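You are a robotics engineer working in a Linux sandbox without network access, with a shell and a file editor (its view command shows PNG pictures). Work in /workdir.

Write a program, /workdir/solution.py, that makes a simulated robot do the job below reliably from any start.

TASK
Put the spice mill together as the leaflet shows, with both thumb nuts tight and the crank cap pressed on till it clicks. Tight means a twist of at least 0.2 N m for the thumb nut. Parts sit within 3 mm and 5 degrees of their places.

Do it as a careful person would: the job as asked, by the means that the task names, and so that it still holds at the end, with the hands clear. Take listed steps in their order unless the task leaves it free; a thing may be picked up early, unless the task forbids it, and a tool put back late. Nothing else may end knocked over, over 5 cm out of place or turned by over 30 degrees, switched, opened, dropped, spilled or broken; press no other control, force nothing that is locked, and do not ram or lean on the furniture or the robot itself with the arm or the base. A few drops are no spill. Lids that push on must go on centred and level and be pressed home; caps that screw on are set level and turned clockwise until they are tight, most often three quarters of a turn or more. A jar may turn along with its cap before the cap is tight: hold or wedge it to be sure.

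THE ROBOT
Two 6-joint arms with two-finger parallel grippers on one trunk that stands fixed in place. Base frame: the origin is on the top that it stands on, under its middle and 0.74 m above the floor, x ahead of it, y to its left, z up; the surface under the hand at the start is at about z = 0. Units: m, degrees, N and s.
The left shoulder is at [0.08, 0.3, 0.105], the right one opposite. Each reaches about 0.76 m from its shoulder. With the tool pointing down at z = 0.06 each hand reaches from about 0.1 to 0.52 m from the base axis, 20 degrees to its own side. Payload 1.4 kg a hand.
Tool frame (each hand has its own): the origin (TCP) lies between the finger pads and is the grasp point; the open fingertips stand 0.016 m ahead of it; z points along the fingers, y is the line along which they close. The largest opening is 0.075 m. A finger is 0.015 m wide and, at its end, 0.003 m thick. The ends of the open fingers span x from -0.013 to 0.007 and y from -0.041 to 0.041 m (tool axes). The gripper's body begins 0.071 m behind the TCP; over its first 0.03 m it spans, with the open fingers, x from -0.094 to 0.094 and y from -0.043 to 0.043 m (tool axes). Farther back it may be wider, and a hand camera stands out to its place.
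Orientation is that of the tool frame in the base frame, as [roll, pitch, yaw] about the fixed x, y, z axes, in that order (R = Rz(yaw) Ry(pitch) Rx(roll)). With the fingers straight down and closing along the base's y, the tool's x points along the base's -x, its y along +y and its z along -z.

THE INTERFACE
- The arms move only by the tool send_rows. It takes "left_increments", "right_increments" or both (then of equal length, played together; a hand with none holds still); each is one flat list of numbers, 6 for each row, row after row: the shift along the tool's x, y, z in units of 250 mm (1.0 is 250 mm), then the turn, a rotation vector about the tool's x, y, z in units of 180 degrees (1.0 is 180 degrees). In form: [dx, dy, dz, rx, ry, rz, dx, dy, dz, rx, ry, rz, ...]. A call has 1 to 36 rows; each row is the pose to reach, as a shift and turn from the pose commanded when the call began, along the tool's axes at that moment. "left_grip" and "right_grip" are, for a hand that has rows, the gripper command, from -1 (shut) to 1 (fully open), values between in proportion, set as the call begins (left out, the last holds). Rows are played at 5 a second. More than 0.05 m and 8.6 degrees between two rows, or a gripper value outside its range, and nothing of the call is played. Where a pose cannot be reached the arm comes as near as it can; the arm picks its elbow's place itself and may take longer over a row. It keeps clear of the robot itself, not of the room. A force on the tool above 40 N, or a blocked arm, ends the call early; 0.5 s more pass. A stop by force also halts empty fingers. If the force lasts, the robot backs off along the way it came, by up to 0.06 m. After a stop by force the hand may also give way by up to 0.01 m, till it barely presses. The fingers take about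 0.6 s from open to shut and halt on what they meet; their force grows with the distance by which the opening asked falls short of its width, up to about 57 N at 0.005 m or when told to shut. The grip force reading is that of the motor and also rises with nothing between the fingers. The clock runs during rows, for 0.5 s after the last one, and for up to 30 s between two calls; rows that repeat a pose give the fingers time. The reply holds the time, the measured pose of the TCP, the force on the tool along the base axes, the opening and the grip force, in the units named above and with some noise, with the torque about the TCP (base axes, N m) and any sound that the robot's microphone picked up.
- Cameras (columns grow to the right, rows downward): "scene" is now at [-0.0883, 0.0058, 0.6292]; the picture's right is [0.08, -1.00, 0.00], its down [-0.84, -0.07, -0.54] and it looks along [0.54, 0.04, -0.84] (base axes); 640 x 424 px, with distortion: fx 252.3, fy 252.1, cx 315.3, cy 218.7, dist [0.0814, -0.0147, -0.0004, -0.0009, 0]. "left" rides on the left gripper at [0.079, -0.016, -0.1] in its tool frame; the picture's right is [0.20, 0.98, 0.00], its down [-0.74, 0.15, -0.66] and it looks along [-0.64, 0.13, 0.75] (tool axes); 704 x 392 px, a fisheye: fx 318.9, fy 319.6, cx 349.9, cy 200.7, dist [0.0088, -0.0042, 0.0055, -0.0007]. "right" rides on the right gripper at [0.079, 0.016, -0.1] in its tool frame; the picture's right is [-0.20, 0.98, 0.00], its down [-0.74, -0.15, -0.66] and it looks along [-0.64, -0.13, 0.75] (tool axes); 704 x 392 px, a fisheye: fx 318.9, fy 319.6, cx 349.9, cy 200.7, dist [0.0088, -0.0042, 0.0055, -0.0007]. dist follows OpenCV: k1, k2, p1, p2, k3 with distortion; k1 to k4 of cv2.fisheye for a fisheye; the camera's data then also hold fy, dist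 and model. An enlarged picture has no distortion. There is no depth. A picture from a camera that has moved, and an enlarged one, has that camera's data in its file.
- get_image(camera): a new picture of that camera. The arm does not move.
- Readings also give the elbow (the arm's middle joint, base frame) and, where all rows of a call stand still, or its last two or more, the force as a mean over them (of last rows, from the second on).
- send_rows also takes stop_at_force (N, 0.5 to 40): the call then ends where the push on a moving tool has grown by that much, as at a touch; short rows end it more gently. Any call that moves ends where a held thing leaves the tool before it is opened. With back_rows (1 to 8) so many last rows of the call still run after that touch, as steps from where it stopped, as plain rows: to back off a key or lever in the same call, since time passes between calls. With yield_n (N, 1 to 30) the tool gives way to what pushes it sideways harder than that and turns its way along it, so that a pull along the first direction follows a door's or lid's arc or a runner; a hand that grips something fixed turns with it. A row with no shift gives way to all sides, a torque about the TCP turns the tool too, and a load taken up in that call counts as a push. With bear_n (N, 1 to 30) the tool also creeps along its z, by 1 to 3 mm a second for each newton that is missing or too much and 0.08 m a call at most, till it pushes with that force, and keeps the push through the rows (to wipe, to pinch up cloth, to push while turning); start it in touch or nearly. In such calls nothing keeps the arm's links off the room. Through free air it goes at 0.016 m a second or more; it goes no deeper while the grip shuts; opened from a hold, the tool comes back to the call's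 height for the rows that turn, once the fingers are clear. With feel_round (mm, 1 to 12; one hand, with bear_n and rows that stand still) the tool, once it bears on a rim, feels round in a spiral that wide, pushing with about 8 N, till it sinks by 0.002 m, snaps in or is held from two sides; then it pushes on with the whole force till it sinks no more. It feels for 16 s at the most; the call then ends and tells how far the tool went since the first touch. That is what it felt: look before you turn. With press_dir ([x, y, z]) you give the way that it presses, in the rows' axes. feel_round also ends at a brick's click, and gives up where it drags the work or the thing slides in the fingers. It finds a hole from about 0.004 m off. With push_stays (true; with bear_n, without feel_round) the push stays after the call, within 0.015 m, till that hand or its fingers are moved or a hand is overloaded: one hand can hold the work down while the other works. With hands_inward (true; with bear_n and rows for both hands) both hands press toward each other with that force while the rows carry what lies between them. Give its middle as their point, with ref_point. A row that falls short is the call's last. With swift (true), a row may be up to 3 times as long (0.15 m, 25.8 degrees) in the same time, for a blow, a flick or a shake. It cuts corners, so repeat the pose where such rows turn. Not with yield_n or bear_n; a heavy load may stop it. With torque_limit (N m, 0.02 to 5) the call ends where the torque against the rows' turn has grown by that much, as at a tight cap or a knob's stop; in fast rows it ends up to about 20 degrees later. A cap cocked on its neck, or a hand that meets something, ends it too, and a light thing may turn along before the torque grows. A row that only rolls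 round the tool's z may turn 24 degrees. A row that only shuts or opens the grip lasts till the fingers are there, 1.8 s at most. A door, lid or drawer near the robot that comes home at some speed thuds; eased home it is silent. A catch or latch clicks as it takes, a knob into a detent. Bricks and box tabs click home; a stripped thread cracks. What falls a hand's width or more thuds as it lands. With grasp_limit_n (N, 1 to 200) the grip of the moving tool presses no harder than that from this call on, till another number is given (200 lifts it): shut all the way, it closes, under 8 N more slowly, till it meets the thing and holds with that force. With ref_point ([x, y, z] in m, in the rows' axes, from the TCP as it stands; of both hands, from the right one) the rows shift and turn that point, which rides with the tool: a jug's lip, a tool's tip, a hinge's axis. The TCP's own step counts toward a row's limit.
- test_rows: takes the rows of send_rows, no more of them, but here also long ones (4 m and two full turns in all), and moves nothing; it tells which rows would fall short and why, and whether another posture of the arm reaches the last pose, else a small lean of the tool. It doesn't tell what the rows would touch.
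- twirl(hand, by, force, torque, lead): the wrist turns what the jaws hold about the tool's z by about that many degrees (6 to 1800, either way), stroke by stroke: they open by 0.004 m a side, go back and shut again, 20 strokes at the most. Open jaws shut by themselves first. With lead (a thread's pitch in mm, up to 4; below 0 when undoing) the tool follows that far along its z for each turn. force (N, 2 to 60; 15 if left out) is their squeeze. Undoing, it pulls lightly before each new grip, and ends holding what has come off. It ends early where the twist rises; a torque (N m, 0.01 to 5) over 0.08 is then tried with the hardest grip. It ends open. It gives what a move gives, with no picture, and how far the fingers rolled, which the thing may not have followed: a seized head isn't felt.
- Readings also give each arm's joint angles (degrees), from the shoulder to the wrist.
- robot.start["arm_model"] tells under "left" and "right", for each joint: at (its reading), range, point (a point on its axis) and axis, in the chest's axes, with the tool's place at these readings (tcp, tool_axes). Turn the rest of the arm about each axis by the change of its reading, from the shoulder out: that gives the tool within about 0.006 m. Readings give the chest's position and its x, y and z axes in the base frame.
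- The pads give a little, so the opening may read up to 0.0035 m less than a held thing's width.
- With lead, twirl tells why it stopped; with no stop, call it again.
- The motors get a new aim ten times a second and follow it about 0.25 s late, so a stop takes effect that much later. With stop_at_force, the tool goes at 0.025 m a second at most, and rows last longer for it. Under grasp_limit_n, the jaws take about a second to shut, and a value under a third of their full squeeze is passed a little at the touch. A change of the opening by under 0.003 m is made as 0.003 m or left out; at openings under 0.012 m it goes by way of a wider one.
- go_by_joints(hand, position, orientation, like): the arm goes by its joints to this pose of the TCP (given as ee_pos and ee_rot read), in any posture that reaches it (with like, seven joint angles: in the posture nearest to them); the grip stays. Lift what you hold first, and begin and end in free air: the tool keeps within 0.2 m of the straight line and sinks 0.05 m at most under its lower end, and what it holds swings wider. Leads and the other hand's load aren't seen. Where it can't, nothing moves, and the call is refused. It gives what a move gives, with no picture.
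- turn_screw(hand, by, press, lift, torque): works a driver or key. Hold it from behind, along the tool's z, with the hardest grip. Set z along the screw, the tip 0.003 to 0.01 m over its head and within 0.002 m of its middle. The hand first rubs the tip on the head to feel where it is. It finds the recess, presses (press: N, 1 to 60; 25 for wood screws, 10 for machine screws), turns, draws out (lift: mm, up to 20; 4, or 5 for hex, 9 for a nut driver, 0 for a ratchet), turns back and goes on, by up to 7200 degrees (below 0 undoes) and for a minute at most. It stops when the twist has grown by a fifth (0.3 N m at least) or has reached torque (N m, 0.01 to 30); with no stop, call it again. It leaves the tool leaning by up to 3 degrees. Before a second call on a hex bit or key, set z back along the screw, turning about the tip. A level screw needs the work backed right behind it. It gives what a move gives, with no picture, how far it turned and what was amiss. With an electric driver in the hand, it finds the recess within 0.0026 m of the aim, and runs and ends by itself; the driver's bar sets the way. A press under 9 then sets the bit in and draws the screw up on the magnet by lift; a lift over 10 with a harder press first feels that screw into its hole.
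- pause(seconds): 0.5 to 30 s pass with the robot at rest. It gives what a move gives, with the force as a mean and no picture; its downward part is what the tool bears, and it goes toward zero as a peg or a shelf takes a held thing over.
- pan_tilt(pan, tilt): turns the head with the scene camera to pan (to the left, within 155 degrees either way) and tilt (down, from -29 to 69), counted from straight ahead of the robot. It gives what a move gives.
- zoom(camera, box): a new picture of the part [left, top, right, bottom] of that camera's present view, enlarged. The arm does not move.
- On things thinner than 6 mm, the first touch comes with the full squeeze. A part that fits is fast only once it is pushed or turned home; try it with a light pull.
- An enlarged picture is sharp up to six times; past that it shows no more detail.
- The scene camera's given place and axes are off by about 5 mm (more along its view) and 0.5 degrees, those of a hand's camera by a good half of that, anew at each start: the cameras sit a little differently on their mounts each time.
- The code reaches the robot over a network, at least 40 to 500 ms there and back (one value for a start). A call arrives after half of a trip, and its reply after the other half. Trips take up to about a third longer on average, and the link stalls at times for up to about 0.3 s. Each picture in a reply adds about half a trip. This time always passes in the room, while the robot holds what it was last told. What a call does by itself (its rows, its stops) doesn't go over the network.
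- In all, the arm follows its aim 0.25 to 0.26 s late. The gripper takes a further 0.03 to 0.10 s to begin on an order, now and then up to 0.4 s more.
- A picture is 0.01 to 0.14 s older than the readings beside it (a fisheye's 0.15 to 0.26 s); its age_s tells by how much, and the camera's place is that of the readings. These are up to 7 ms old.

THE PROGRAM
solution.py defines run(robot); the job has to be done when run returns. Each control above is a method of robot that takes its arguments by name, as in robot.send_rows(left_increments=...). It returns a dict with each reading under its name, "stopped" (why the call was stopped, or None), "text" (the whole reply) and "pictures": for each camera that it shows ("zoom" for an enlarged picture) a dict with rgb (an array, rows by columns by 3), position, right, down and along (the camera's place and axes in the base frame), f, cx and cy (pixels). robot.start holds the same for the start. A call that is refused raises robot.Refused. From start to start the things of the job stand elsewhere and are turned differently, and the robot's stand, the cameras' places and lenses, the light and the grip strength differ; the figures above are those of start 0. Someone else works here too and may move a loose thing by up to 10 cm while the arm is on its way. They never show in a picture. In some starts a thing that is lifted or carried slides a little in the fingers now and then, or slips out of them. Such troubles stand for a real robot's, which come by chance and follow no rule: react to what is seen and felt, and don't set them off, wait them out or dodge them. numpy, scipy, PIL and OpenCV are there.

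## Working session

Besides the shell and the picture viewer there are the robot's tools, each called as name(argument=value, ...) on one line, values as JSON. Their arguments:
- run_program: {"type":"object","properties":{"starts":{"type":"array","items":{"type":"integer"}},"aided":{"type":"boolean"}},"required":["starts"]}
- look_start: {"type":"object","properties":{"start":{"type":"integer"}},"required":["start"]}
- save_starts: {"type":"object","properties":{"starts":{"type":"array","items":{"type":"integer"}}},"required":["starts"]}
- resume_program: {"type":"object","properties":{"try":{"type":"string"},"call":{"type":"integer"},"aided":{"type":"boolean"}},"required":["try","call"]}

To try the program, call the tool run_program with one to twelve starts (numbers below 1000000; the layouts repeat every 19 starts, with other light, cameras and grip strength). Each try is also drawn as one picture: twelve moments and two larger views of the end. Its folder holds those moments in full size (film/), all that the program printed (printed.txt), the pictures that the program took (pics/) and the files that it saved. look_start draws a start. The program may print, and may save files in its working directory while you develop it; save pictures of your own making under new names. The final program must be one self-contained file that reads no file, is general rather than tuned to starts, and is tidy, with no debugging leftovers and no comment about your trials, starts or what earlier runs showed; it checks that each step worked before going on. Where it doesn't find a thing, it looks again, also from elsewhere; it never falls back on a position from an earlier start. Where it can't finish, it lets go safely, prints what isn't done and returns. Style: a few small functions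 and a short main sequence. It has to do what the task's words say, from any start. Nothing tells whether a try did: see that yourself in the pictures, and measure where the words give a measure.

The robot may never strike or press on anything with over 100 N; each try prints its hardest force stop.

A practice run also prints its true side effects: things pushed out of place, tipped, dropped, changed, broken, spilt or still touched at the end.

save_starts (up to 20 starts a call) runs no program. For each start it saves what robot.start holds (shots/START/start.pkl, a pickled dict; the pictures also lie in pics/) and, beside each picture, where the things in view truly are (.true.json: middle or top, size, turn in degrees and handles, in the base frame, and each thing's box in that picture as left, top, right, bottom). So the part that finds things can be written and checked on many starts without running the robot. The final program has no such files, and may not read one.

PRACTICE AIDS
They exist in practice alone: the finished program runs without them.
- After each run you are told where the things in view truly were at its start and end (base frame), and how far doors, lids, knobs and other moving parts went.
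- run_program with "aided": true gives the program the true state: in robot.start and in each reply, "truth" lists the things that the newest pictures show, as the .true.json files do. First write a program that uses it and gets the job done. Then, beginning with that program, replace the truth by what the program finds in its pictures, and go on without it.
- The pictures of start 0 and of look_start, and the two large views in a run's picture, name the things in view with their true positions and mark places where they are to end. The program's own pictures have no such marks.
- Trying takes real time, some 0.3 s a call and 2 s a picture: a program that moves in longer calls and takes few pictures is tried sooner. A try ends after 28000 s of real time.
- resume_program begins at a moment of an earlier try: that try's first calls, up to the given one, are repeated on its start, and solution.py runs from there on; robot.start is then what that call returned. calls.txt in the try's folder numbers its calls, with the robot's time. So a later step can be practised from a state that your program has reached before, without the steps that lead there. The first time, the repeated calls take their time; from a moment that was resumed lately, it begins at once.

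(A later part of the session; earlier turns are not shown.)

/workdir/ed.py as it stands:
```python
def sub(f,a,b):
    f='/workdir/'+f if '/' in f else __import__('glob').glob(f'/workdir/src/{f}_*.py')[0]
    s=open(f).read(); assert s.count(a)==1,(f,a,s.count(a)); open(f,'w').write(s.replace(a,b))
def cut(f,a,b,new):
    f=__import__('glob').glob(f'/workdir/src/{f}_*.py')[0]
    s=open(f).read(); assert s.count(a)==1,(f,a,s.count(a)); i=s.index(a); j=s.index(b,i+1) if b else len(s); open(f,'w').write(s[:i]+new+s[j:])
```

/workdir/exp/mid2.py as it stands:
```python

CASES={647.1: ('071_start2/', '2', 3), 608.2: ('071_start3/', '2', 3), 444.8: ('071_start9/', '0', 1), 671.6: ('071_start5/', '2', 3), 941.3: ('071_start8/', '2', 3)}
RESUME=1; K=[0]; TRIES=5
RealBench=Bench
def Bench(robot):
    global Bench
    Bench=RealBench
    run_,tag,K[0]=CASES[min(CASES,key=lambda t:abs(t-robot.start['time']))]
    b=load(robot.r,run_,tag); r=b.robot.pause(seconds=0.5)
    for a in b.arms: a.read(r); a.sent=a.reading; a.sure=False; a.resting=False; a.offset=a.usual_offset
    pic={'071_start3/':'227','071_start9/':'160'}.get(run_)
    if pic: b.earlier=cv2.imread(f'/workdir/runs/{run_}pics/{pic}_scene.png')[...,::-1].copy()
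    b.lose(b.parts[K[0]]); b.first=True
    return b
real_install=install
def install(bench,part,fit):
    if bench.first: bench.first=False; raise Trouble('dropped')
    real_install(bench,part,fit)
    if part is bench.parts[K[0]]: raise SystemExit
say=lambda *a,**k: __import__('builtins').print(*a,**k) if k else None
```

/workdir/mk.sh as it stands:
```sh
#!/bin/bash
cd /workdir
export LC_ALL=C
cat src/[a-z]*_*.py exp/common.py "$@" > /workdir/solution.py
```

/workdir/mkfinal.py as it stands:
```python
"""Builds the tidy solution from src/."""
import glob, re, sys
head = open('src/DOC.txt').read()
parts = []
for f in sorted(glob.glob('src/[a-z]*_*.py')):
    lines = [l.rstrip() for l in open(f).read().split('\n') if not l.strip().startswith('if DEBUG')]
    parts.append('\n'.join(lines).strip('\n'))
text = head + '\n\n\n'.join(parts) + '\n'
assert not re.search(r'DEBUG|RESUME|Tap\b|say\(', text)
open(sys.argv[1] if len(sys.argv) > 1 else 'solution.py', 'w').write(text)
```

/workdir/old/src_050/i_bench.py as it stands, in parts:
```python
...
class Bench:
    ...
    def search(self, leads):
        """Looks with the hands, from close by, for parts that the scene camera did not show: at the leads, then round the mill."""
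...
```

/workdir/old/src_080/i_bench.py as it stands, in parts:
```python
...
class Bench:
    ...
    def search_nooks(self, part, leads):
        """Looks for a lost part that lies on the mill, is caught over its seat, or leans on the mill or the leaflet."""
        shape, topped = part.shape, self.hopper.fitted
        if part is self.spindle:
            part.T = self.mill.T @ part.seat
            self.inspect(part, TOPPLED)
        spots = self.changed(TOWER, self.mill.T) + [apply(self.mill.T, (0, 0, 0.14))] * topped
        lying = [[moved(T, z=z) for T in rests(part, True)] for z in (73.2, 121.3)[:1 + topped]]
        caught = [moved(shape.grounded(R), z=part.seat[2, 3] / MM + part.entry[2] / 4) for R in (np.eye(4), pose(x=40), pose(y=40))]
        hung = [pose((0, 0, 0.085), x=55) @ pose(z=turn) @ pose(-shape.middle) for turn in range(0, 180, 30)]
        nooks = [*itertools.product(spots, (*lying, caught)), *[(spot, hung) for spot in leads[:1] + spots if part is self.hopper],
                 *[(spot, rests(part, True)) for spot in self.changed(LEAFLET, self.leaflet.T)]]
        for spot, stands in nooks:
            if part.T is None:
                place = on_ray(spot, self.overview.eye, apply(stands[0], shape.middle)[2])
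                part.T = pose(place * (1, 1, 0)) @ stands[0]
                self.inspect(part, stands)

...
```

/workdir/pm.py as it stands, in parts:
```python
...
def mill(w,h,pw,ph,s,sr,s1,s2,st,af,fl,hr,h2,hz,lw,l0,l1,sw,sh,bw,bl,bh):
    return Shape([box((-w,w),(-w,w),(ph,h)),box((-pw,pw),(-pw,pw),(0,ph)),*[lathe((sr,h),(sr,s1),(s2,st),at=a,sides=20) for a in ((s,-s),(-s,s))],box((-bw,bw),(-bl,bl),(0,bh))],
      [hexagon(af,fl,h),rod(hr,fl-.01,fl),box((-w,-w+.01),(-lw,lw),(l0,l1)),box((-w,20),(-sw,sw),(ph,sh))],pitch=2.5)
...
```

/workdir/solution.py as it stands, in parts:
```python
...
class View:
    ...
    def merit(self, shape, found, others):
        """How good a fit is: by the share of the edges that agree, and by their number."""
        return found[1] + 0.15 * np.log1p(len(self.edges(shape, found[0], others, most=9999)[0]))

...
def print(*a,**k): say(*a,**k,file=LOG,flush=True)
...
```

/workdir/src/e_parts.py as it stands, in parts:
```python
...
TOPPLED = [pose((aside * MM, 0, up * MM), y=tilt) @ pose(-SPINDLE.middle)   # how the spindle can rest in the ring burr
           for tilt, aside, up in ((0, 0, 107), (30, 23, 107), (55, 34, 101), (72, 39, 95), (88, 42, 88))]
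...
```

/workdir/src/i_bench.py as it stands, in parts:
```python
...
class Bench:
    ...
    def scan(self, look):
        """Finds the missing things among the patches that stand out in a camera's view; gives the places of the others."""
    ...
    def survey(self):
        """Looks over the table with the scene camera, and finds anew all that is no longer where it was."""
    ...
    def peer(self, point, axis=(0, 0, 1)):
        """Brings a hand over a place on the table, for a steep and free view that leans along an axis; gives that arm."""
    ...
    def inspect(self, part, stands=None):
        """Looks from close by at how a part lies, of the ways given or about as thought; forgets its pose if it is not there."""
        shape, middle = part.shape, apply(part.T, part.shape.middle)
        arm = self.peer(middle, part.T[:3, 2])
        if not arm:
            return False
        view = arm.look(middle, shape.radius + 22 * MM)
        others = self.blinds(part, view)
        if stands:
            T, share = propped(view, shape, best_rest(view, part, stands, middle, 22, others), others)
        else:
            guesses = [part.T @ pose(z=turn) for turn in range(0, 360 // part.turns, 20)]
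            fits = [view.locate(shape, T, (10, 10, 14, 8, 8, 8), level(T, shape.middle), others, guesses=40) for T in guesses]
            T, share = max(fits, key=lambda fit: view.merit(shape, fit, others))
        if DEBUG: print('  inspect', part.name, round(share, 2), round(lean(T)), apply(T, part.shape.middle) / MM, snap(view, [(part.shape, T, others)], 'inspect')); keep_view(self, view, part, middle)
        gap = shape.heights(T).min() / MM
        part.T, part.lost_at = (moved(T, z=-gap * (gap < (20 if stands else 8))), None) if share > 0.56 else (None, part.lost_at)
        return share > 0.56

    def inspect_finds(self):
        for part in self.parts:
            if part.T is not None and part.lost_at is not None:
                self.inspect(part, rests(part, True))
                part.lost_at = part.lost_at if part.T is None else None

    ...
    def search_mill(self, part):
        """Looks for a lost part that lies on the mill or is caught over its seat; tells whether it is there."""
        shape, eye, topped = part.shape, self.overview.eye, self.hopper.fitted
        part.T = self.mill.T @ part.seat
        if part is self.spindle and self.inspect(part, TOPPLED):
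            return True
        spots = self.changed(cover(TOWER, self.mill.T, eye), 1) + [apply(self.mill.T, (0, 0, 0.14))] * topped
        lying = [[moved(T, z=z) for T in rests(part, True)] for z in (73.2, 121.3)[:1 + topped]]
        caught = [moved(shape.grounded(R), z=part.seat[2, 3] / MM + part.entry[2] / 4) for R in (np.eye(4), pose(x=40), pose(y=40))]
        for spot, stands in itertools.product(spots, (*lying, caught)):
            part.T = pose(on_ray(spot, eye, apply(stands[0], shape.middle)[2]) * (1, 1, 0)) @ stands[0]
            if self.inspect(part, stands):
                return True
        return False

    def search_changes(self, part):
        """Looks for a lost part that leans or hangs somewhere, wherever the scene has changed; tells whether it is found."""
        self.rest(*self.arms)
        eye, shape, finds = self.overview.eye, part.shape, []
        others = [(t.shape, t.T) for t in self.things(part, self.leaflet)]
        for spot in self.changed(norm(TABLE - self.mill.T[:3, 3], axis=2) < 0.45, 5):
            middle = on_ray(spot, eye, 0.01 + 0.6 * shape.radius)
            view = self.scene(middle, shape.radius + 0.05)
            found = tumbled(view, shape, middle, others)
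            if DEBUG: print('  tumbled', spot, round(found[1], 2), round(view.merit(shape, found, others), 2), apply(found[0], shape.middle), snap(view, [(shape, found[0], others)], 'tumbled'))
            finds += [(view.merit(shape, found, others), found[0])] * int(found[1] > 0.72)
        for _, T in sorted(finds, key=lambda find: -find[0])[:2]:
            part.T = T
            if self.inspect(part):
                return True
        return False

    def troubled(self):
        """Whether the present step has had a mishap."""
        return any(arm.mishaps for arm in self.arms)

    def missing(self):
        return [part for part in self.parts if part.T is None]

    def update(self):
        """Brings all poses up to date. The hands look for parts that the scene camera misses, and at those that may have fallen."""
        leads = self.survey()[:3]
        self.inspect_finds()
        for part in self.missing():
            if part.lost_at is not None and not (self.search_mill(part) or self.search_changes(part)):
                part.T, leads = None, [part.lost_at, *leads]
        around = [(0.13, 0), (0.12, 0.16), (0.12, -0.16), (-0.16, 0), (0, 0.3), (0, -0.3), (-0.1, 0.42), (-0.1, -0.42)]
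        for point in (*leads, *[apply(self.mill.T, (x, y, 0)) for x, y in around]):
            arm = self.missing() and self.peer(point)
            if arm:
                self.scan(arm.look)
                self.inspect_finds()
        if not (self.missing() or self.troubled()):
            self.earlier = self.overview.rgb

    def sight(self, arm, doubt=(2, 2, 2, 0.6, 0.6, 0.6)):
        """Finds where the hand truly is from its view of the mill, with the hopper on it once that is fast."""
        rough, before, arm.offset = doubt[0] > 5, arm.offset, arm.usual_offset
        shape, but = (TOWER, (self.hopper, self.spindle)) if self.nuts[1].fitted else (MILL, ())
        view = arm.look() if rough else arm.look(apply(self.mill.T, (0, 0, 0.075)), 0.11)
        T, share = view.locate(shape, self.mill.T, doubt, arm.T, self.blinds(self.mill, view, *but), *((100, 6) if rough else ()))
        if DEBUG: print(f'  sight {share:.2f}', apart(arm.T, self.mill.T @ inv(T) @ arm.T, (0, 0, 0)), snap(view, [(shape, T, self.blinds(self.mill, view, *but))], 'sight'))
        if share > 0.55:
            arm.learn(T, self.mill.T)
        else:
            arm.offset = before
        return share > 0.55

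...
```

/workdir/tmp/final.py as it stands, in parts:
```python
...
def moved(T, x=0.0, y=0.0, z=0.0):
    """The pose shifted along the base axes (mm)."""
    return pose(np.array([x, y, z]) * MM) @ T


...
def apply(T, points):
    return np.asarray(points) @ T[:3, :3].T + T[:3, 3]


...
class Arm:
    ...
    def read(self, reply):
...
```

View /tmp/m.png

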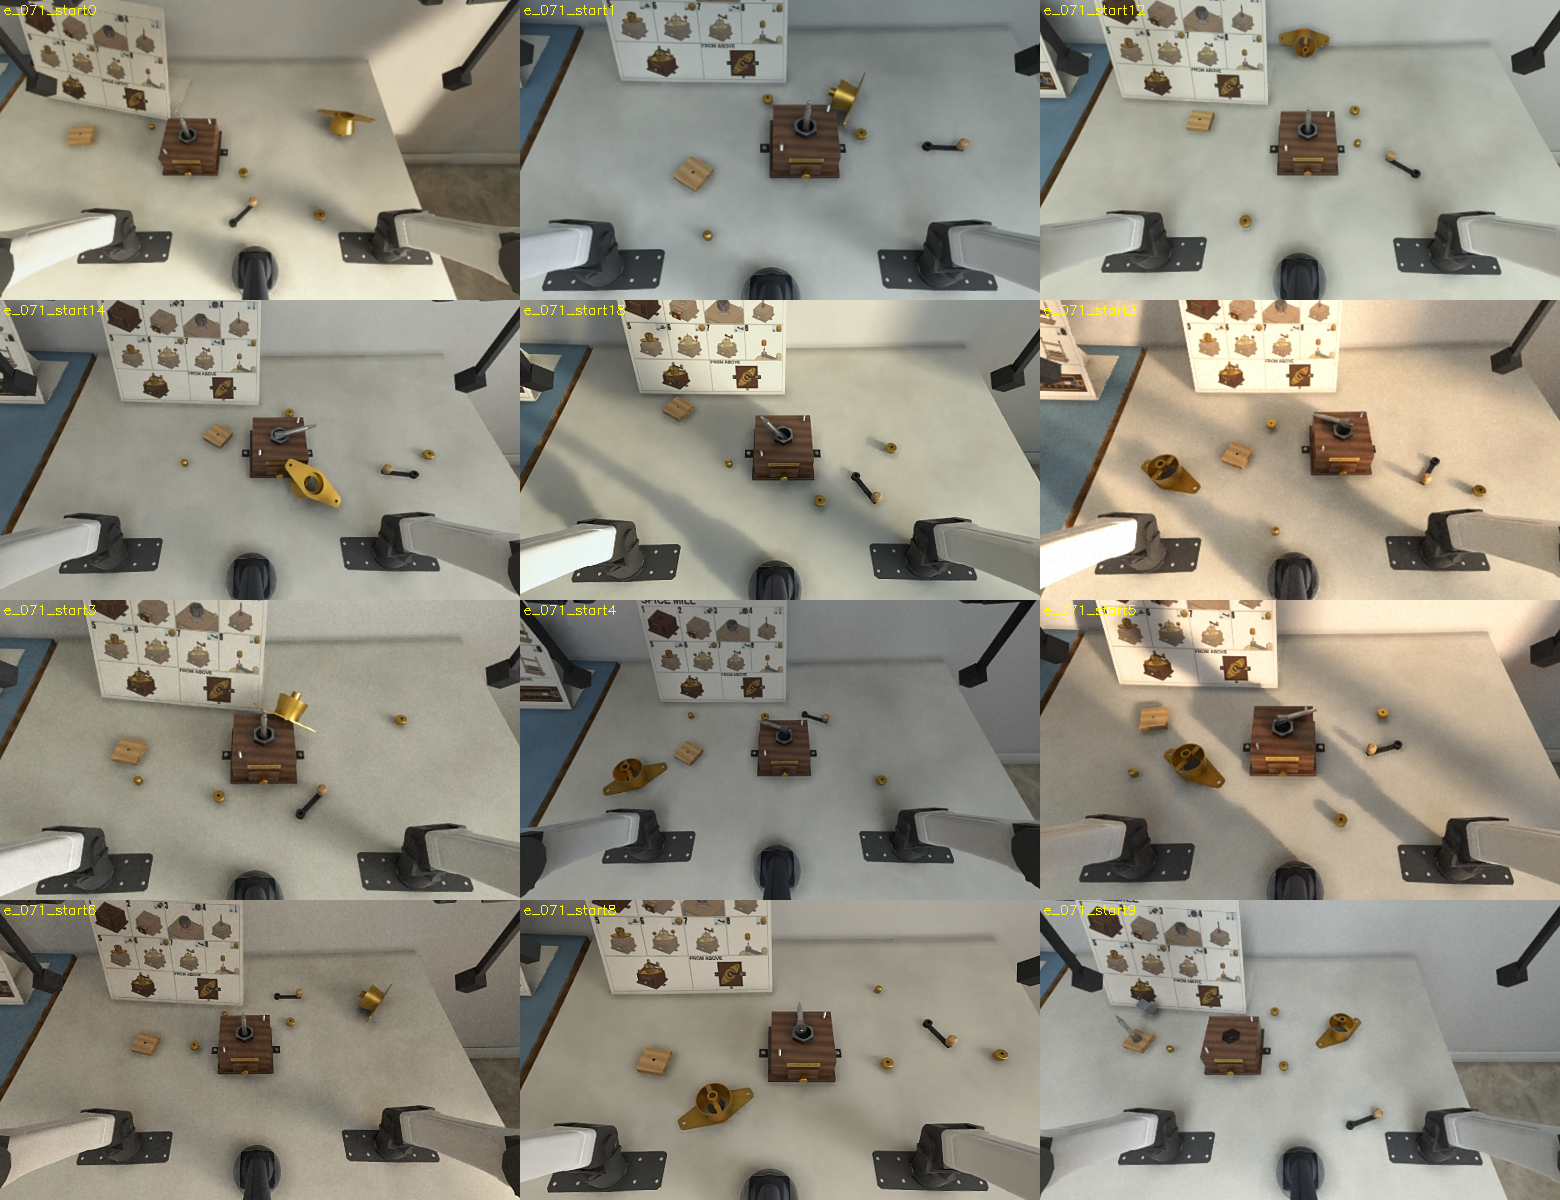

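```bash
cd /workdir && for s in 0 1 6; do echo == $s; grep -a -n "Mishap\|CHECKPOINT\|DROP" runs/071_start$s/log.txt | head -12 | cut -c1-100; grep -n go_by runs/071_start$s/calls.txt | tr '\n' ' '; echo; ls runs/071_start$s/pics | grep scene.png | tr '\n' ' '; echo; done
```

```text
== 0
40:CHECKPOINT wake 50 t 94.1
125:CHECKPOINT 0 164 t 329.4
156:CHECKPOINT 1 207 t 398.7
187:CHECKPOINT 2 239 t 451.6
210:DROP hopper call 280 [  94. -107.  191.] 7
211:Mishap: dropped.
234:Mishap: the hopper is not where it was.
286:DROP hopper call 367 [ 62. -72. 240.] 6
287:Mishap: dropped.
343:Mishap: the hopper is not to be found.
5:5 10.2 s go_by_joints 9:9 16.8 s go_by_joints 287:287 571.2 s go_by_joints 288:288 572.2 s go_by_joints 300:300 598.3 s go_by_joints 302:302 603.0 s go_by_joints 374:374 786.1 s go_by_joints 375:375 787.0 s go_by_joints 427:427 901.9 s go_by_joints 429:429 906.6 s go_by_joints 
000_scene.png 015_scene.png 017_scene.png 018_scene.png 019_scene.png 067_scene.png 198_scene.png 244_scene.png 278_scene.png 329_scene.png 330_scene.png 331_scene.png 343_scene.png 344_scene.png 345_scene.png 420_scene.png 421_scene.png 422_scene.png 476_scene.png 477_scene.png 478_scene.png 
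== 1
41:CHECKPOINT wake 51 t 89.2
86:CHECKPOINT 0 109 t 196.3
115:CHECKPOINT 1 161 t 272.4
151:CHECKPOINT 2 224 t 363.9
165:DROP hopper call 238 [ 41. -32. 228.] 5
166:Mishap: dropped.
193:Mishap: the hopper sits askew in the fingers.
262:DROP hopper call 324 [  90. -157.  182.] 4
263:Mishap: dropped.
282:Mishap: no hand can take the hopper.
289:Mishap: no hand can take the hopper.
296:Mishap: no hand can take the hopper.
5:5 10.0 s go_by_joints 9:9 16.2 s go_by_joints 244:244 401.6 s go_by_joints 246:246 405.3 s go_by_joints 263:263 445.6 s go_by_joints 265:265 450.6 s go_by_joints 330:330 594.4 s go_by_joints 332:332 598.2 s go_by_joints 340:340 614.4 s go_by_joints 342:342 620.1 s go_by_joints 344:344 621.6 s go_by_joints 345:345 622.5 s go_by_joints 347:347 624.0 s go_by_joints 348:348 624.9 s go_by_joints 350:350 626.5 s go_by_joints 351:351 627.4 s go_by_joints 353:353 629.0 s go_by_joints 354:354 629.9 s go_by_joints 356:356 631.4 s go_by_joints 357:357 632.3 s go_by_joints 359:359 633.9 s go_by_joints 360:360 634.8 s go_by_joints 362:362 636.4 s go_by_joints 363:363 637.3 s go_by_joints 365:365 638.8 s go_by_joints 366:366 639.7 s go_by_joints 368:368 641.3 s go_by_joints 369:369 642.2 s go_by_joints 371:371 643.7 s go_by_joints 372:372 644.7 s go_by_joints 374:374 646.2 s go_by_joints 375:375 647.1 s go_by_joints 377:377 648.7 s go_by_joints 378:378 649.6 s go_by_joints 
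000_scene.png 015_scene.png 017_scene.png 018_scene.png 019_scene.png 068_scene.png 137_scene.png 194_scene.png 262_scene.png 284_scene.png 285_scene.png 286_scene.png 312_scene.png 313_scene.png 314_scene.png 343_scene.png 344_scene.png 345_scene.png 375_scene.png 376_scene.png 377_scene.png 385_scene.png 388_scene.png 391_scene.png 394_scene.png 397_scene.png 400_scene.png 403_scene.png 406_scene.png 409_scene.png 412_scene.png 415_scene.png 418_scene.png 421_scene.png 
== 6
41:CHECKPOINT wake 51 t 96.0
86:CHECKPOINT 0 103 t 200.8
118:CHECKPOINT 1 143 t 267.0
151:CHECKPOINT 2 178 t 322.2
161:Mishap: the hopper is not where it was.
188:DROP hopper call 204 [  55. -303.  135.] 5
189:Mishap: dropped.
216:DROP hopper call 229 [ 29. -88. 221.] 3
217:Mishap: dropped.
236:Mishap: no hand can take the hopper.
243:Mishap: no hand can take the hopper.
250:Mishap: no hand can take the hopper.
5:5 10.0 s go_by_joints 9:9 16.4 s go_by_joints 184:184 363.4 s go_by_joints 186:186 367.6 s go_by_joints 210:210 408.1 s go_by_joints 212:212 411.7 s go_by_joints 235:235 451.1 s go_by_joints 237:237 454.8 s go_by_joints 245:245 469.4 s go_by_joints 247:247 473.3 s go_by_joints 249:249 474.7 s go_by_joints 250:250 475.6 s go_by_joints 252:252 477.1 s go_by_joints 253:253 478.0 s go_by_joints 255:255 479.5 s go_by_joints 256:256 480.4 s go_by_joints 258:258 481.9 s go_by_joints 259:259 482.8 s go_by_joints 261:261 484.2 s go_by_joints 262:262 485.1 s go_by_joints 264:264 486.6 s go_by_joints 265:265 487.5 s go_by_joints 267:267 489.1 s go_by_joints 268:268 490.0 s go_by_joints 270:270 491.5 s go_by_joints 271:271 492.4 s go_by_joints 273:273 493.9 s go_by_joints 274:274 494.8 s go_by_joints 276:276 496.3 s go_by_joints 277:277 497.2 s go_by_joints 279:279 498.8 s go_by_joints 280:280 499.7 s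 go_by_joints 282:282 501.2 s go_by_joints 283:283 502.1 s go_by_joints 
000_scene.png 015_scene.png 017_scene.png 018_scene.png 019_scene.png 067_scene.png 130_scene.png 174_scene.png 212_scene.png 220_scene.png 221_scene.png 222_scene.png 248_scene.png 249_scene.png 250_scene.png 274_scene.png 275_scene.png 276_scene.png 284_scene.png 287_scene.png 290_scene.png 293_scene.png 296_scene.png 299_scene.png 302_scene.png 305_scene.png 308_scene.png 311_scene.png 314_scene.png 317_scene.png 320_scene.png 
```

```bash
cd /workdir && python3 - <<'E'
from ed import *
s=open('exp/mid2.py').read()
s=s.replace("CASES={","CASES={598.2: ('071_start1/','2',3), 787.0: ('071_start0/','2',3), 454.8: ('071_start6/','2',3), ")
s=s.replace("{'071_start3/':'227',","{'071_start1/':'262','071_start0/':'278','071_start6/':'212','071_start3/':'227',").replace("TRIES=5","TRIES=4")
open('exp/mid2.py','w').write(s)
sub('i','axis=2) < 0.45, 5)','axis=2) < 0.65, 6)')
E
./mk.sh exp/mid2.py
```

```text
(no output)
```

resume_program(try="071_start1", call=332)

```text
start 1: the program ran to its end; ended at 980 s after 155 calls; force stops 0; side effects: none; picture: runs/086_start1/film.png
truly, at the start (base frame, m): mill drawer middle [0.176, -0.065, 0.02], turned -177.0 degrees; ring burr middle [0.395, 0.071, 0.013], turned -12.0 degrees; burr spindle middle [0.254, 0.168, 0.063], turned -123.0 degrees; brass hopper middle [0.548, -0.31, 0.032], turned 50.0 degrees; mill crank middle [0.327, -0.386, 0.016], turned -93.0 degrees; thumb nut middle [0.464, 0.012, 0.009], turned 167.0 degrees; thumb nut middle [0.36, -0.204, 0.009], turned 98.0 degrees; crank cap middle [0.119, 0.124, 0.009], turned -164.0 degrees; spindle block middle [0.254, 0.168, 0.008], turned -123.0 degrees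; leaflet middle [0.623, 0.175, 0.133], turned -90.0 degrees; wooden key middle [0.315, 0.711, 0.006], turned -87.0 degrees
truly, at the end (base frame, m): mill drawer middle [0.29, -0.07, 0.029], turned -90.0 degrees; ring burr middle [0.325, -0.069, 0.073], turned -30.0 degrees; burr spindle middle [0.325, -0.07, 0.107], turned -149.0 degrees; brass hopper middle [0.326, -0.07, 0.106], turned 135.0 degrees; mill crank middle [0.327, -0.386, 0.016], turned -93.0 degrees; thumb nut middle [0.464, 0.012, 0.009], turned 167.0 degrees; thumb nut middle [0.358, -0.204, 0.009], turned 97.0 degrees; crank cap middle [0.119, 0.124, 0.009], turned -164.0 degrees; spindle block middle [0.254, 0.168, 0.008], turned -123.0 degrees; leaflet middle [0.623, 0.175, 0.133], turned -90.0 degrees
```

resume_program(try="071_start0", call=375)

```text
start 0: the program ran to its end; ended at 925 s after 45 calls; force stops 0; side effects: none; picture: runs/087_start0/film.png
truly, at the start (base frame, m): mill drawer middle [0.131, 0.158, 0.02], turned -140.0 degrees; burr spindle middle [0.38, 0.508, 0.063], turned -83.0 degrees; brass hopper middle [0.539, -0.054, 0.032], turned 16.0 degrees; mill crank middle [0.138, 0.031, 0.016], turned -44.0 degrees; thumb nut middle [0.251, 0.034, 0.009], turned -29.0 degrees; thumb nut middle [0.133, -0.16, 0.009], turned -130.0 degrees; crank cap middle [0.415, 0.32, 0.009], turned -14.0 degrees; leaflet middle [0.581, 0.453, 0.133], turned -103.0 degrees; spindle block middle [0.38, 0.508, 0.008], turned -83.0 degrees
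truly, at the end (base frame, m): mill drawer middle [0.29, 0.179, 0.029], turned -90.0 degrees; ring burr middle [0.325, 0.18, 0.073], turned 30.0 degrees; burr spindle middle [0.325, 0.18, 0.107], turned -151.0 degrees; brass hopper middle [0.404, -0.259, 0.032], turned -122.0 degrees; mill crank middle [0.138, 0.031, 0.016], turned -44.0 degrees; thumb nut middle [0.251, 0.034, 0.009], turned -29.0 degrees; thumb nut middle [0.133, -0.16, 0.009], turned -130.0 degrees; crank cap middle [0.415, 0.32, 0.009], turned -14.0 degrees
```

```bash
cd /workdir; for d in runs/086* runs/087*; do echo == $d; grep -a -v "share.*merit\|check \|patch \|sight\|align\|advance\|far\|near\|NOTE\|   at \|hold " $d/log.txt | cut -c1-160 | head -40; done
```

```text
== runs/086_start1
Mishap: dropped.
  inspect hopper 0.86 84 [ 461.38 -157.36   32.93] #2
  spot spindle 0.74 [-0.01  0.21 -0.25  0.31  0.28  0.32] #4
  confirm spindle True [-0.01  0.21 -0.25  0.31  0.28  0.32]
turn hopper (-0.17, 1, -0.115) 6.1 right tilts 20 20 lean 84 84 [ 0.45 -0.19] [ 0.2  -0.21]
  spot hopper 0.68 [ 1.42 -1.47 -6.7   1.11  0.28 -0.17] #5
  spot hopper 0.69 [ 0.22 -0.05 -0.46  0.06  0.09  0.28] #6
  inspect hopper 0.68 83 [ 210.1  -239.85   37.17] #10
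turn hopper (-0.17, 1, -0.115) 8.6 right tilts 17 51 lean 83 16 [ 0.19 -0.21] [ 0.46 -0.4 ]
turn hopper (-0.17, 1, -0.115) 8.6 right tilts 17 51 lean 83 16 [ 0.19 -0.21] [0.4  0.23]
   twisted 0.75 0.80 0.06 4.0105506013542565
  spot hopper 0.80 [ 0.18  1.16 -6.58  3.13 -3.87  1.51] #11
  spot hopper 0.75 [ 2.07 -0.35 -0.05 -0.16 -0.38 -0.07] #12
Mishap: the hopper is not in the fingers.
  inspect hopper 0.53 84 [ 220.67 -252.76   38.67] #14
  tumbled [ 0.58 -0.3   0.  ] 0.15 1.1 [ 0.55 -0.25  0.09] #15
  tumbled [ 0.24 -0.24  0.  ] 0.63 1.56 [ 0.22 -0.24  0.06] #16
  tumbled [ 0.02 -0.5   0.  ] 0.44 1.34 [ 0.05 -0.47  0.09] #17
  tumbled [ 0.11 -0.57  0.  ] 0.6 1.52 [ 0.1  -0.53  0.09] #18
  tumbled [ 0.59 -0.62  0.  ] 0.37 1.3 [ 0.54 -0.54  0.07] #19
  tumbled [0.12 0.54 0.  ] 0.5 1.45 [0.12 0.48 0.07] #20
  inspect hopper 0.64 83 [ 222.96 -252.69   35.32] #22
  spot spindle 0.76 [-0.04  0.28 -0.32  0.2   0.09  0.44] #24
  confirm spindle True [-0.04  0.28 -0.32  0.2   0.09  0.44]
turn hopper (-0.17, 1, -0.115) 5.8 right tilts 16 51 lean 83 16 [ 0.21 -0.23] [ 0.46 -0.4 ]
turn hopper (-0.17, 1, -0.115) 5.7 right tilts 16 51 lean 83 16 [ 0.21 -0.23] [0.4  0.23]
   twisted 0.61 0.85 0.24 5.85320271112866
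  spot hopper 0.85 [-1.36 -0.68 -7.29  4.6  -5.9   2.28] #25
  spot hopper 0.85 [ 1.95 -0.18 -0.45 -0.03 -0.49 -0.2 ] #26
   STOP 314 stopped in row 6 (right hand): the held thing left the tool; the commanded pose is now the measured one
Mishap: the right arm was stopped (stopped in row 6 (right hand): the held thing left the tool; the commanded pose is now the measured one).
  inspect hopper 0.82 0 [ 437.65 -397.26   30.96] #30
  spot spindle 0.72 [-0.26  0.17  0.09 -0.04  0.13  0.81] #32
  confirm spindle True [-0.26  0.17  0.09 -0.04  0.13  0.81]
plan hopper 1.1 right21 32 -135
  spot hopper 0.86 [ 2.38  0.53 -2.1  -0.36 -0.63  0.15] #33
  spot hopper 0.88 [-0.12 -0.33 -0.36  0.03 -0.05  0.14] #34
   dip (0, 0) [ 1.33 -0.03 -7.03 -1.49  1.18 -0.28] [-1.6 -1.8 -1.6]
   dip (0, 0) [-0.27 -0.74 -5.37 -1.56  1.34 -0.48] [-1.  -0.6 -2. ]
   shake [-1.2  -0.1   1.85  0.24 -0.07 -0.23] [-0.1  1.3  2.7]
== runs/087_start0
Mishap: dropped.
  tumbled [ 0.44 -0.28  0.  ] 0.86 1.78 [ 0.39 -0.26  0.05] #2
  tumbled [ 0.56 -0.07  0.  ] 0.09 1.06 [ 0.52 -0.1   0.1 ] #3
  tumbled [0.12 0.59 0.  ] 0.51 1.48 [0.13 0.53 0.07] #4
  tumbled [0.12 0.52 0.  ] 0.54 1.5 [0.08 0.47 0.06] #5
  tumbled [0.02 0.53 0.  ] 0.33 1.27 [0.02 0.49 0.08] #6
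  tumbled [0.09 0.6  0.  ] 0.56 1.55 [0.05 0.54 0.06] #7
  inspect hopper 0.78 148 [ 392.85 -271.16   30.84] #8
  spot spindle 0.76 [-0.44  0.38  0.33 -0.24 -0.19 -1.14] #10
  confirm spindle True [-0.44  0.38  0.33 -0.24 -0.19 -1.14]
Mishap: no hand can take the hopper.
  spot spindle 0.74 [-0.47  0.41  0.37 -0.3  -0.21 -1.18] #12
  confirm spindle True [-0.47  0.41  0.37 -0.3  -0.21 -1.18]
Mishap: no hand can take the hopper.
  spot spindle 0.74 [-0.51  0.4   0.53 -0.29 -0.28 -1.27] #14
  confirm spindle True [-0.51  0.4   0.53 -0.29 -0.28 -1.27]
Mishap: no hand can take the hopper.
Not done: fit the hopper, fit the thumb nut, fit the thumb nut, fit the crank, fit the crank cap, point the crank.
```

```bash
cd /workdir && python3 - <<'E'
from ed import *
sub('i','''        part.T, part.lost_at = (moved(T, z=-gap * (gap < (20 if stands else 8))), None) if share > 0.56 else (None, part.lost_at)
        return share > 0.56
''','''        part.T = moved(T, z=-gap * (gap < (20 if stands else 8))) if share > 0.56 else None
        return part.T is not None
''')
sub('i','''        part.T = self.mill.T @ part.seat
        if part is self.spindle and self.inspect(part, TOPPLED):
            return True
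''','''        if part is self.spindle:
            part.T = self.mill.T @ part.seat
            if self.inspect(part, TOPPLED):
                return True
''')
cut('i','    def update(self):','    def sight(','''    def recover(self, search):
        """Tries a search on each part that has been lost."""
        for part in self.missing():
            if part.lost_at is not None:
                part.T, part.lost_at = (part.T, None) if search(part) else (None, part.lost_at)

    def update(self):
        """Brings all poses up to date. The hands look for parts that the scene camera misses, and at those that may have fallen."""
        leads = self.survey()[:3]
        self.inspect_finds()
        self.recover(self.search_mill)
        last_seen = [part.lost_at for part in self.missing() if part.lost_at is not None]
        around = [(0.13, 0), (0.12, 0.16), (0.12, -0.16), (-0.16, 0), (0, 0.3), (0, -0.3), (-0.1, 0.42), (-0.1, -0.42)]
        for point in (*last_seen, *leads, *[apply(self.mill.T, (x, y, 0)) for x, y in around]):
            arm = self.missing() and self.peer(point)
            if arm:
                self.scan(arm.look)
                self.inspect_finds()
        self.recover(self.search_changes)
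        if not (self.missing() or self.troubled()):
            self.earlier = self.overview.rgb

''')
E
diff old/src_080/i_bench.py src/i_bench.py | grep -v DEBUG | head -150; ./mk.sh exp/mid2.py
```

```text
152,154c152,154
<     def inspect(self, part, stands):
<         """Looks from close by at how a part lies, of the ways given; forgets its pose if it is not there."""
<         middle = apply(part.T, part.shape.middle)
---
>     def inspect(self, part, stands=None):
>         """Looks from close by at how a part lies, of the ways given or about as thought; forgets its pose if it is not there."""
>         shape, middle = part.shape, apply(part.T, part.shape.middle)
156,164c156,169
<         if arm:
<             view = arm.look(middle, part.shape.radius + 22 * MM)
<             others = self.blinds(part, view)
<             T, share = propped(view, part.shape, best_rest(view, part, stands, middle, 22, others), others)
<             gap = part.shape.heights(T).min() / MM
<             part.T = moved(T, z=-gap * (gap < 20)) if share > 0.56 else None
<         if part.T is not None:
<             part.lost_at = None
---
>         if not arm:
>             return False
>         view = arm.look(middle, shape.radius + 22 * MM)
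>         others = self.blinds(part, view)
>         if stands:
>             T, share = propped(view, shape, best_rest(view, part, stands, middle, 22, others), others)
>         else:
>             guesses = [part.T @ pose(z=turn) for turn in range(0, 360 // part.turns, 20)]
>             fits = [view.locate(shape, T, (10, 10, 14, 8, 8, 8), level(T, shape.middle), others, guesses=40) for T in guesses]
>             T, share = max(fits, key=lambda fit: view.merit(shape, fit, others))
>         gap = shape.heights(T).min() / MM
>         part.T = moved(T, z=-gap * (gap < (20 if stands else 8))) if share > 0.56 else None
>         return part.T is not None
169a175
>                 part.lost_at = part.lost_at if part.T is None else None
171,173c177,179
<     def changed(self, shape, T):
<         """The place, if any, on the table behind the largest patch of a shape that looks other than before."""
<         view = self.overview
---
>     def changed(self, cells, most):
>         """The places behind the largest patches of these cells of the table that look other than before."""
>         view, spots = self.overview, []
175,180c181,189
<         patch = None if T is None else largest_patch((change > 0.25) & cover(shape, T, view.eye))
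<         return [] if patch is None else [TABLE[patch].mean(0)]
< 
<     def search_nooks(self, part, leads):
<         """Looks for a lost part that lies on the mill, is caught over its seat, or leans on the mill or the leaflet."""
<         shape, topped = part.shape, self.hopper.fitted
---
>         cells = cells & (change > 0.25)
>         while len(spots) < most and (patch := largest_patch(cells)) is not None:
>             spots.append(TABLE[patch].mean(0))
>             cells &= ~patch
>         return spots
> 
>     def search_mill(self, part):
>         """Looks for a lost part that lies on the mill or is caught over its seat; tells whether it is there."""
>         shape, eye, topped = part.shape, self.overview.eye, self.hopper.fitted
183,184c192,194
<             self.inspect(part, TOPPLED)
<         spots = self.changed(TOWER, self.mill.T) + [apply(self.mill.T, (0, 0, 0.14))] * topped
---
>             if self.inspect(part, TOPPLED):
>                 return True
>         spots = self.changed(cover(TOWER, self.mill.T, eye), 1) + [apply(self.mill.T, (0, 0, 0.14))] * topped
187,194c197,218
<         hung = [pose((0, 0, 0.085), x=55) @ pose(z=turn) @ pose(-shape.middle) for turn in range(0, 180, 30)]
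<         nooks = [*itertools.product(spots, (*lying, caught)), *[(spot, hung) for spot in leads[:1] + spots if part is self.hopper],
<                  *[(spot, rests(part, True)) for spot in self.changed(LEAFLET, self.leaflet.T)]]
<         for spot, stands in nooks:
<             if part.T is None:
<                 place = on_ray(spot, self.overview.eye, apply(stands[0], shape.middle)[2])
<                 part.T = pose(place * (1, 1, 0)) @ stands[0]
<                 self.inspect(part, stands)
---
>         for spot, stands in itertools.product(spots, (*lying, caught)):
>             part.T = pose(on_ray(spot, eye, apply(stands[0], shape.middle)[2]) * (1, 1, 0)) @ stands[0]
>             if self.inspect(part, stands):
>                 return True
>         return False
> 
>     def search_changes(self, part):
>         """Looks for a lost part that leans or hangs somewhere, wherever the scene has changed; tells whether it is found."""
>         self.rest(*self.arms)
>         eye, shape, finds = self.overview.eye, part.shape, []
>         others = [(t.shape, t.T) for t in self.things(part, self.leaflet)]
>         for spot in self.changed(norm(TABLE - self.mill.T[:3, 3], axis=2) < 0.65, 6):
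>             middle = on_ray(spot, eye, 0.01 + 0.6 * shape.radius)
>             view = self.scene(middle, shape.radius + 0.05)
>             found = tumbled(view, shape, middle, others)
>             finds += [(view.merit(shape, found, others), found[0])] * int(found[1] > 0.72)
>         for _, T in sorted(finds, key=lambda find: -find[0])[:2]:
>             part.T = T
>             if self.inspect(part):
>                 return True
>         return False
202a227,232
>     def recover(self, search):
>         """Tries a search on each part that has been lost."""
>         for part in self.missing():
>             if part.lost_at is not None:
>                 part.T, part.lost_at = (part.T, None) if search(part) else (None, part.lost_at)
> 
207,210c237,238
<         for part in self.missing():
<             if part.lost_at is not None:
<                 self.search_nooks(part, leads)
<                 leads = leads if part.T is not None else [part.lost_at, *leads]
---
>         self.recover(self.search_mill)
>         last_seen = [part.lost_at for part in self.missing() if part.lost_at is not None]
212c240
<         for point in (*leads, *[apply(self.mill.T, (x, y, 0)) for x, y in around]):
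---
>         for point in (*last_seen, *leads, *[apply(self.mill.T, (x, y, 0)) for x, y in around]):
216a245
>         self.recover(self.search_changes)
```

resume_program(try="071_start9", call=196)

```text
start 9: the program ran to its end; ended at 811 s after 143 calls; force stops 0; side effects: none; picture: runs/088_start9/film.png
truly, at the start (base frame, m): mill drawer middle [0.146, 0.148, 0.02], turned 152.0 degrees; ring burr middle [0.25, 0.506, 0.013], turned -67.0 degrees; burr spindle middle [0.354, 0.456, 0.063], turned -109.0 degrees; brass hopper middle [0.391, -0.121, 0.032], turned 126.0 degrees; mill crank middle [0.12, -0.155, 0.016], turned -70.0 degrees; thumb nut middle [0.269, 0.043, 0.009], turned 103.0 degrees; thumb nut middle [0.467, 0.076, 0.009], turned 146.0 degrees; crank cap middle [0.328, 0.364, 0.009], turned 15.0 degrees; leaflet middle [0.573, 0.367, 0.133], turned -94.0 degrees; spindle block middle [0.354, 0.456, 0.008], turned -109.0 degrees
truly, at the end (base frame, m): mill drawer middle [0.29, 0.179, 0.029], turned -90.0 degrees; ring burr middle [0.324, 0.18, 0.073], turned -90.0 degrees; burr spindle middle [0.354, 0.456, 0.063], turned -109.0 degrees; brass hopper middle [0.391, -0.121, 0.032], turned 126.0 degrees; mill crank middle [0.12, -0.155, 0.016], turned -70.0 degrees; thumb nut middle [0.269, 0.043, 0.009], turned 103.0 degrees; thumb nut middle [0.467, 0.076, 0.009], turned 146.0 degrees; crank cap middle [0.328, 0.364, 0.009], turned 15.0 degrees; spindle block middle [0.354, 0.456, 0.008], turned -109.0 degrees; leaflet middle [0.575, 0.367, 0.133], turned -94.0 degrees
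```

resume_program(try="071_start3", call=278)

```text
start 3: the program ran to its end; ended at 1673 s after 362 calls; force stops 0; side effects: none; picture: runs/089_start3/film.png
truly, at the start (base frame, m): mill drawer middle [0.306, 0.155, 0.02], turned -95.0 degrees; ring burr middle [0.147, 0.193, 0.013], turned -107.0 degrees; burr spindle middle [0.334, 0.295, 0.063], turned -103.0 degrees; brass hopper middle [0.427, -0.169, 0.032], turned 39.0 degrees; mill crank middle [0.198, -0.121, 0.016], turned -44.0 degrees; thumb nut middle [0.211, 0.078, 0.009], turned 63.0 degrees; thumb nut middle [0.42, -0.364, 0.009], turned -179.0 degrees; crank cap middle [0.255, 0.261, 0.009], turned 131.0 degrees; spindle block middle [0.334, 0.295, 0.008], turned -103.0 degrees; leaflet middle [0.578, 0.182, 0.133], turned -97.0 degrees
truly, at the end (base frame, m): mill drawer middle [0.29, -0.019, 0.029], turned -90.0 degrees; ring burr middle [0.325, -0.02, 0.073], turned -150.0 degrees; burr spindle middle [0.325, -0.02, 0.107], turned -152.0 degrees; brass hopper middle [0.325, -0.02, 0.106], turned 135.0 degrees; mill crank middle [0.198, -0.121, 0.016], turned -44.0 degrees; thumb nut middle [0.211, 0.078, 0.009], turned 63.0 degrees; thumb nut middle [0.42, -0.364, 0.009], turned -179.0 degrees; crank cap middle [0.255, 0.261, 0.009], turned 131.0 degrees; leaflet middle [0.578, 0.182, 0.133], turned -97.0 degrees; spindle block middle [0.333, 0.295, 0.008], turned -103.0 degrees
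```

```bash
cd /workdir && python3 - <<'E'
from ed import *
sub('i','''            if part.lost_at is not None:
                part.T, part.lost_at = (part.T, None) if search(part) else (None, part.lost_at)
''','''            if part.lost_at is not None and search(part):
                part.lost_at = None
            else:
                part.T = None
''')
sub('i','''                part.lost_at = part.lost_at if part.T is None else None
''','''                if part.T is not None:
                    part.lost_at = None
''')
sub('i','''            finds += [(view.merit(shape, found, others), found[0])] * int(found[1] > 0.72)
''','''            if found[1] > 0.72:
                finds.append((view.merit(shape, found, others), found[0]))
''')
E
python3 mkfinal.py && python3 -c "import solution" && wc -l solution.py && awk 'length>140' solution.py | wc -l && grep -n -i "debug\|snap(\|pickle\|open(\|truth" solution.py; python3 - <<'E'
import ast,builtins,re
src=open('/workdir/solution.py').read(); t=ast.parse(src)
names={n.id for n in ast.walk(t) if isinstance(n,ast.Name) and isinstance(n.ctx,ast.Load)}
attrs={n.attr for n in ast.walk(t) if isinstance(n,ast.Attribute)}
defs={n.name for n in ast.walk(t) if isinstance(n,(ast.FunctionDef,ast.ClassDef))}
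stores={n.id for n in ast.walk(t) if isinstance(n,ast.Name) and isinstance(n.ctx,ast.Store)}|{a.arg for a in ast.walk(t) if isinstance(a,ast.arg)}
imps={(a.asname or a.name) for n in ast.walk(t) if isinstance(n,(ast.Import,ast.ImportFrom)) for a in n.names}
print('undefined',names-defs-stores-imps-set(dir(builtins)))
print('unused',{d for d in defs|stores|imps if d not in names and d not in attrs})
E
```

```text
1929 solution.py
0
undefined {'trouble'}
unused {'__lt__', '_', '__init__', 'run'}
```

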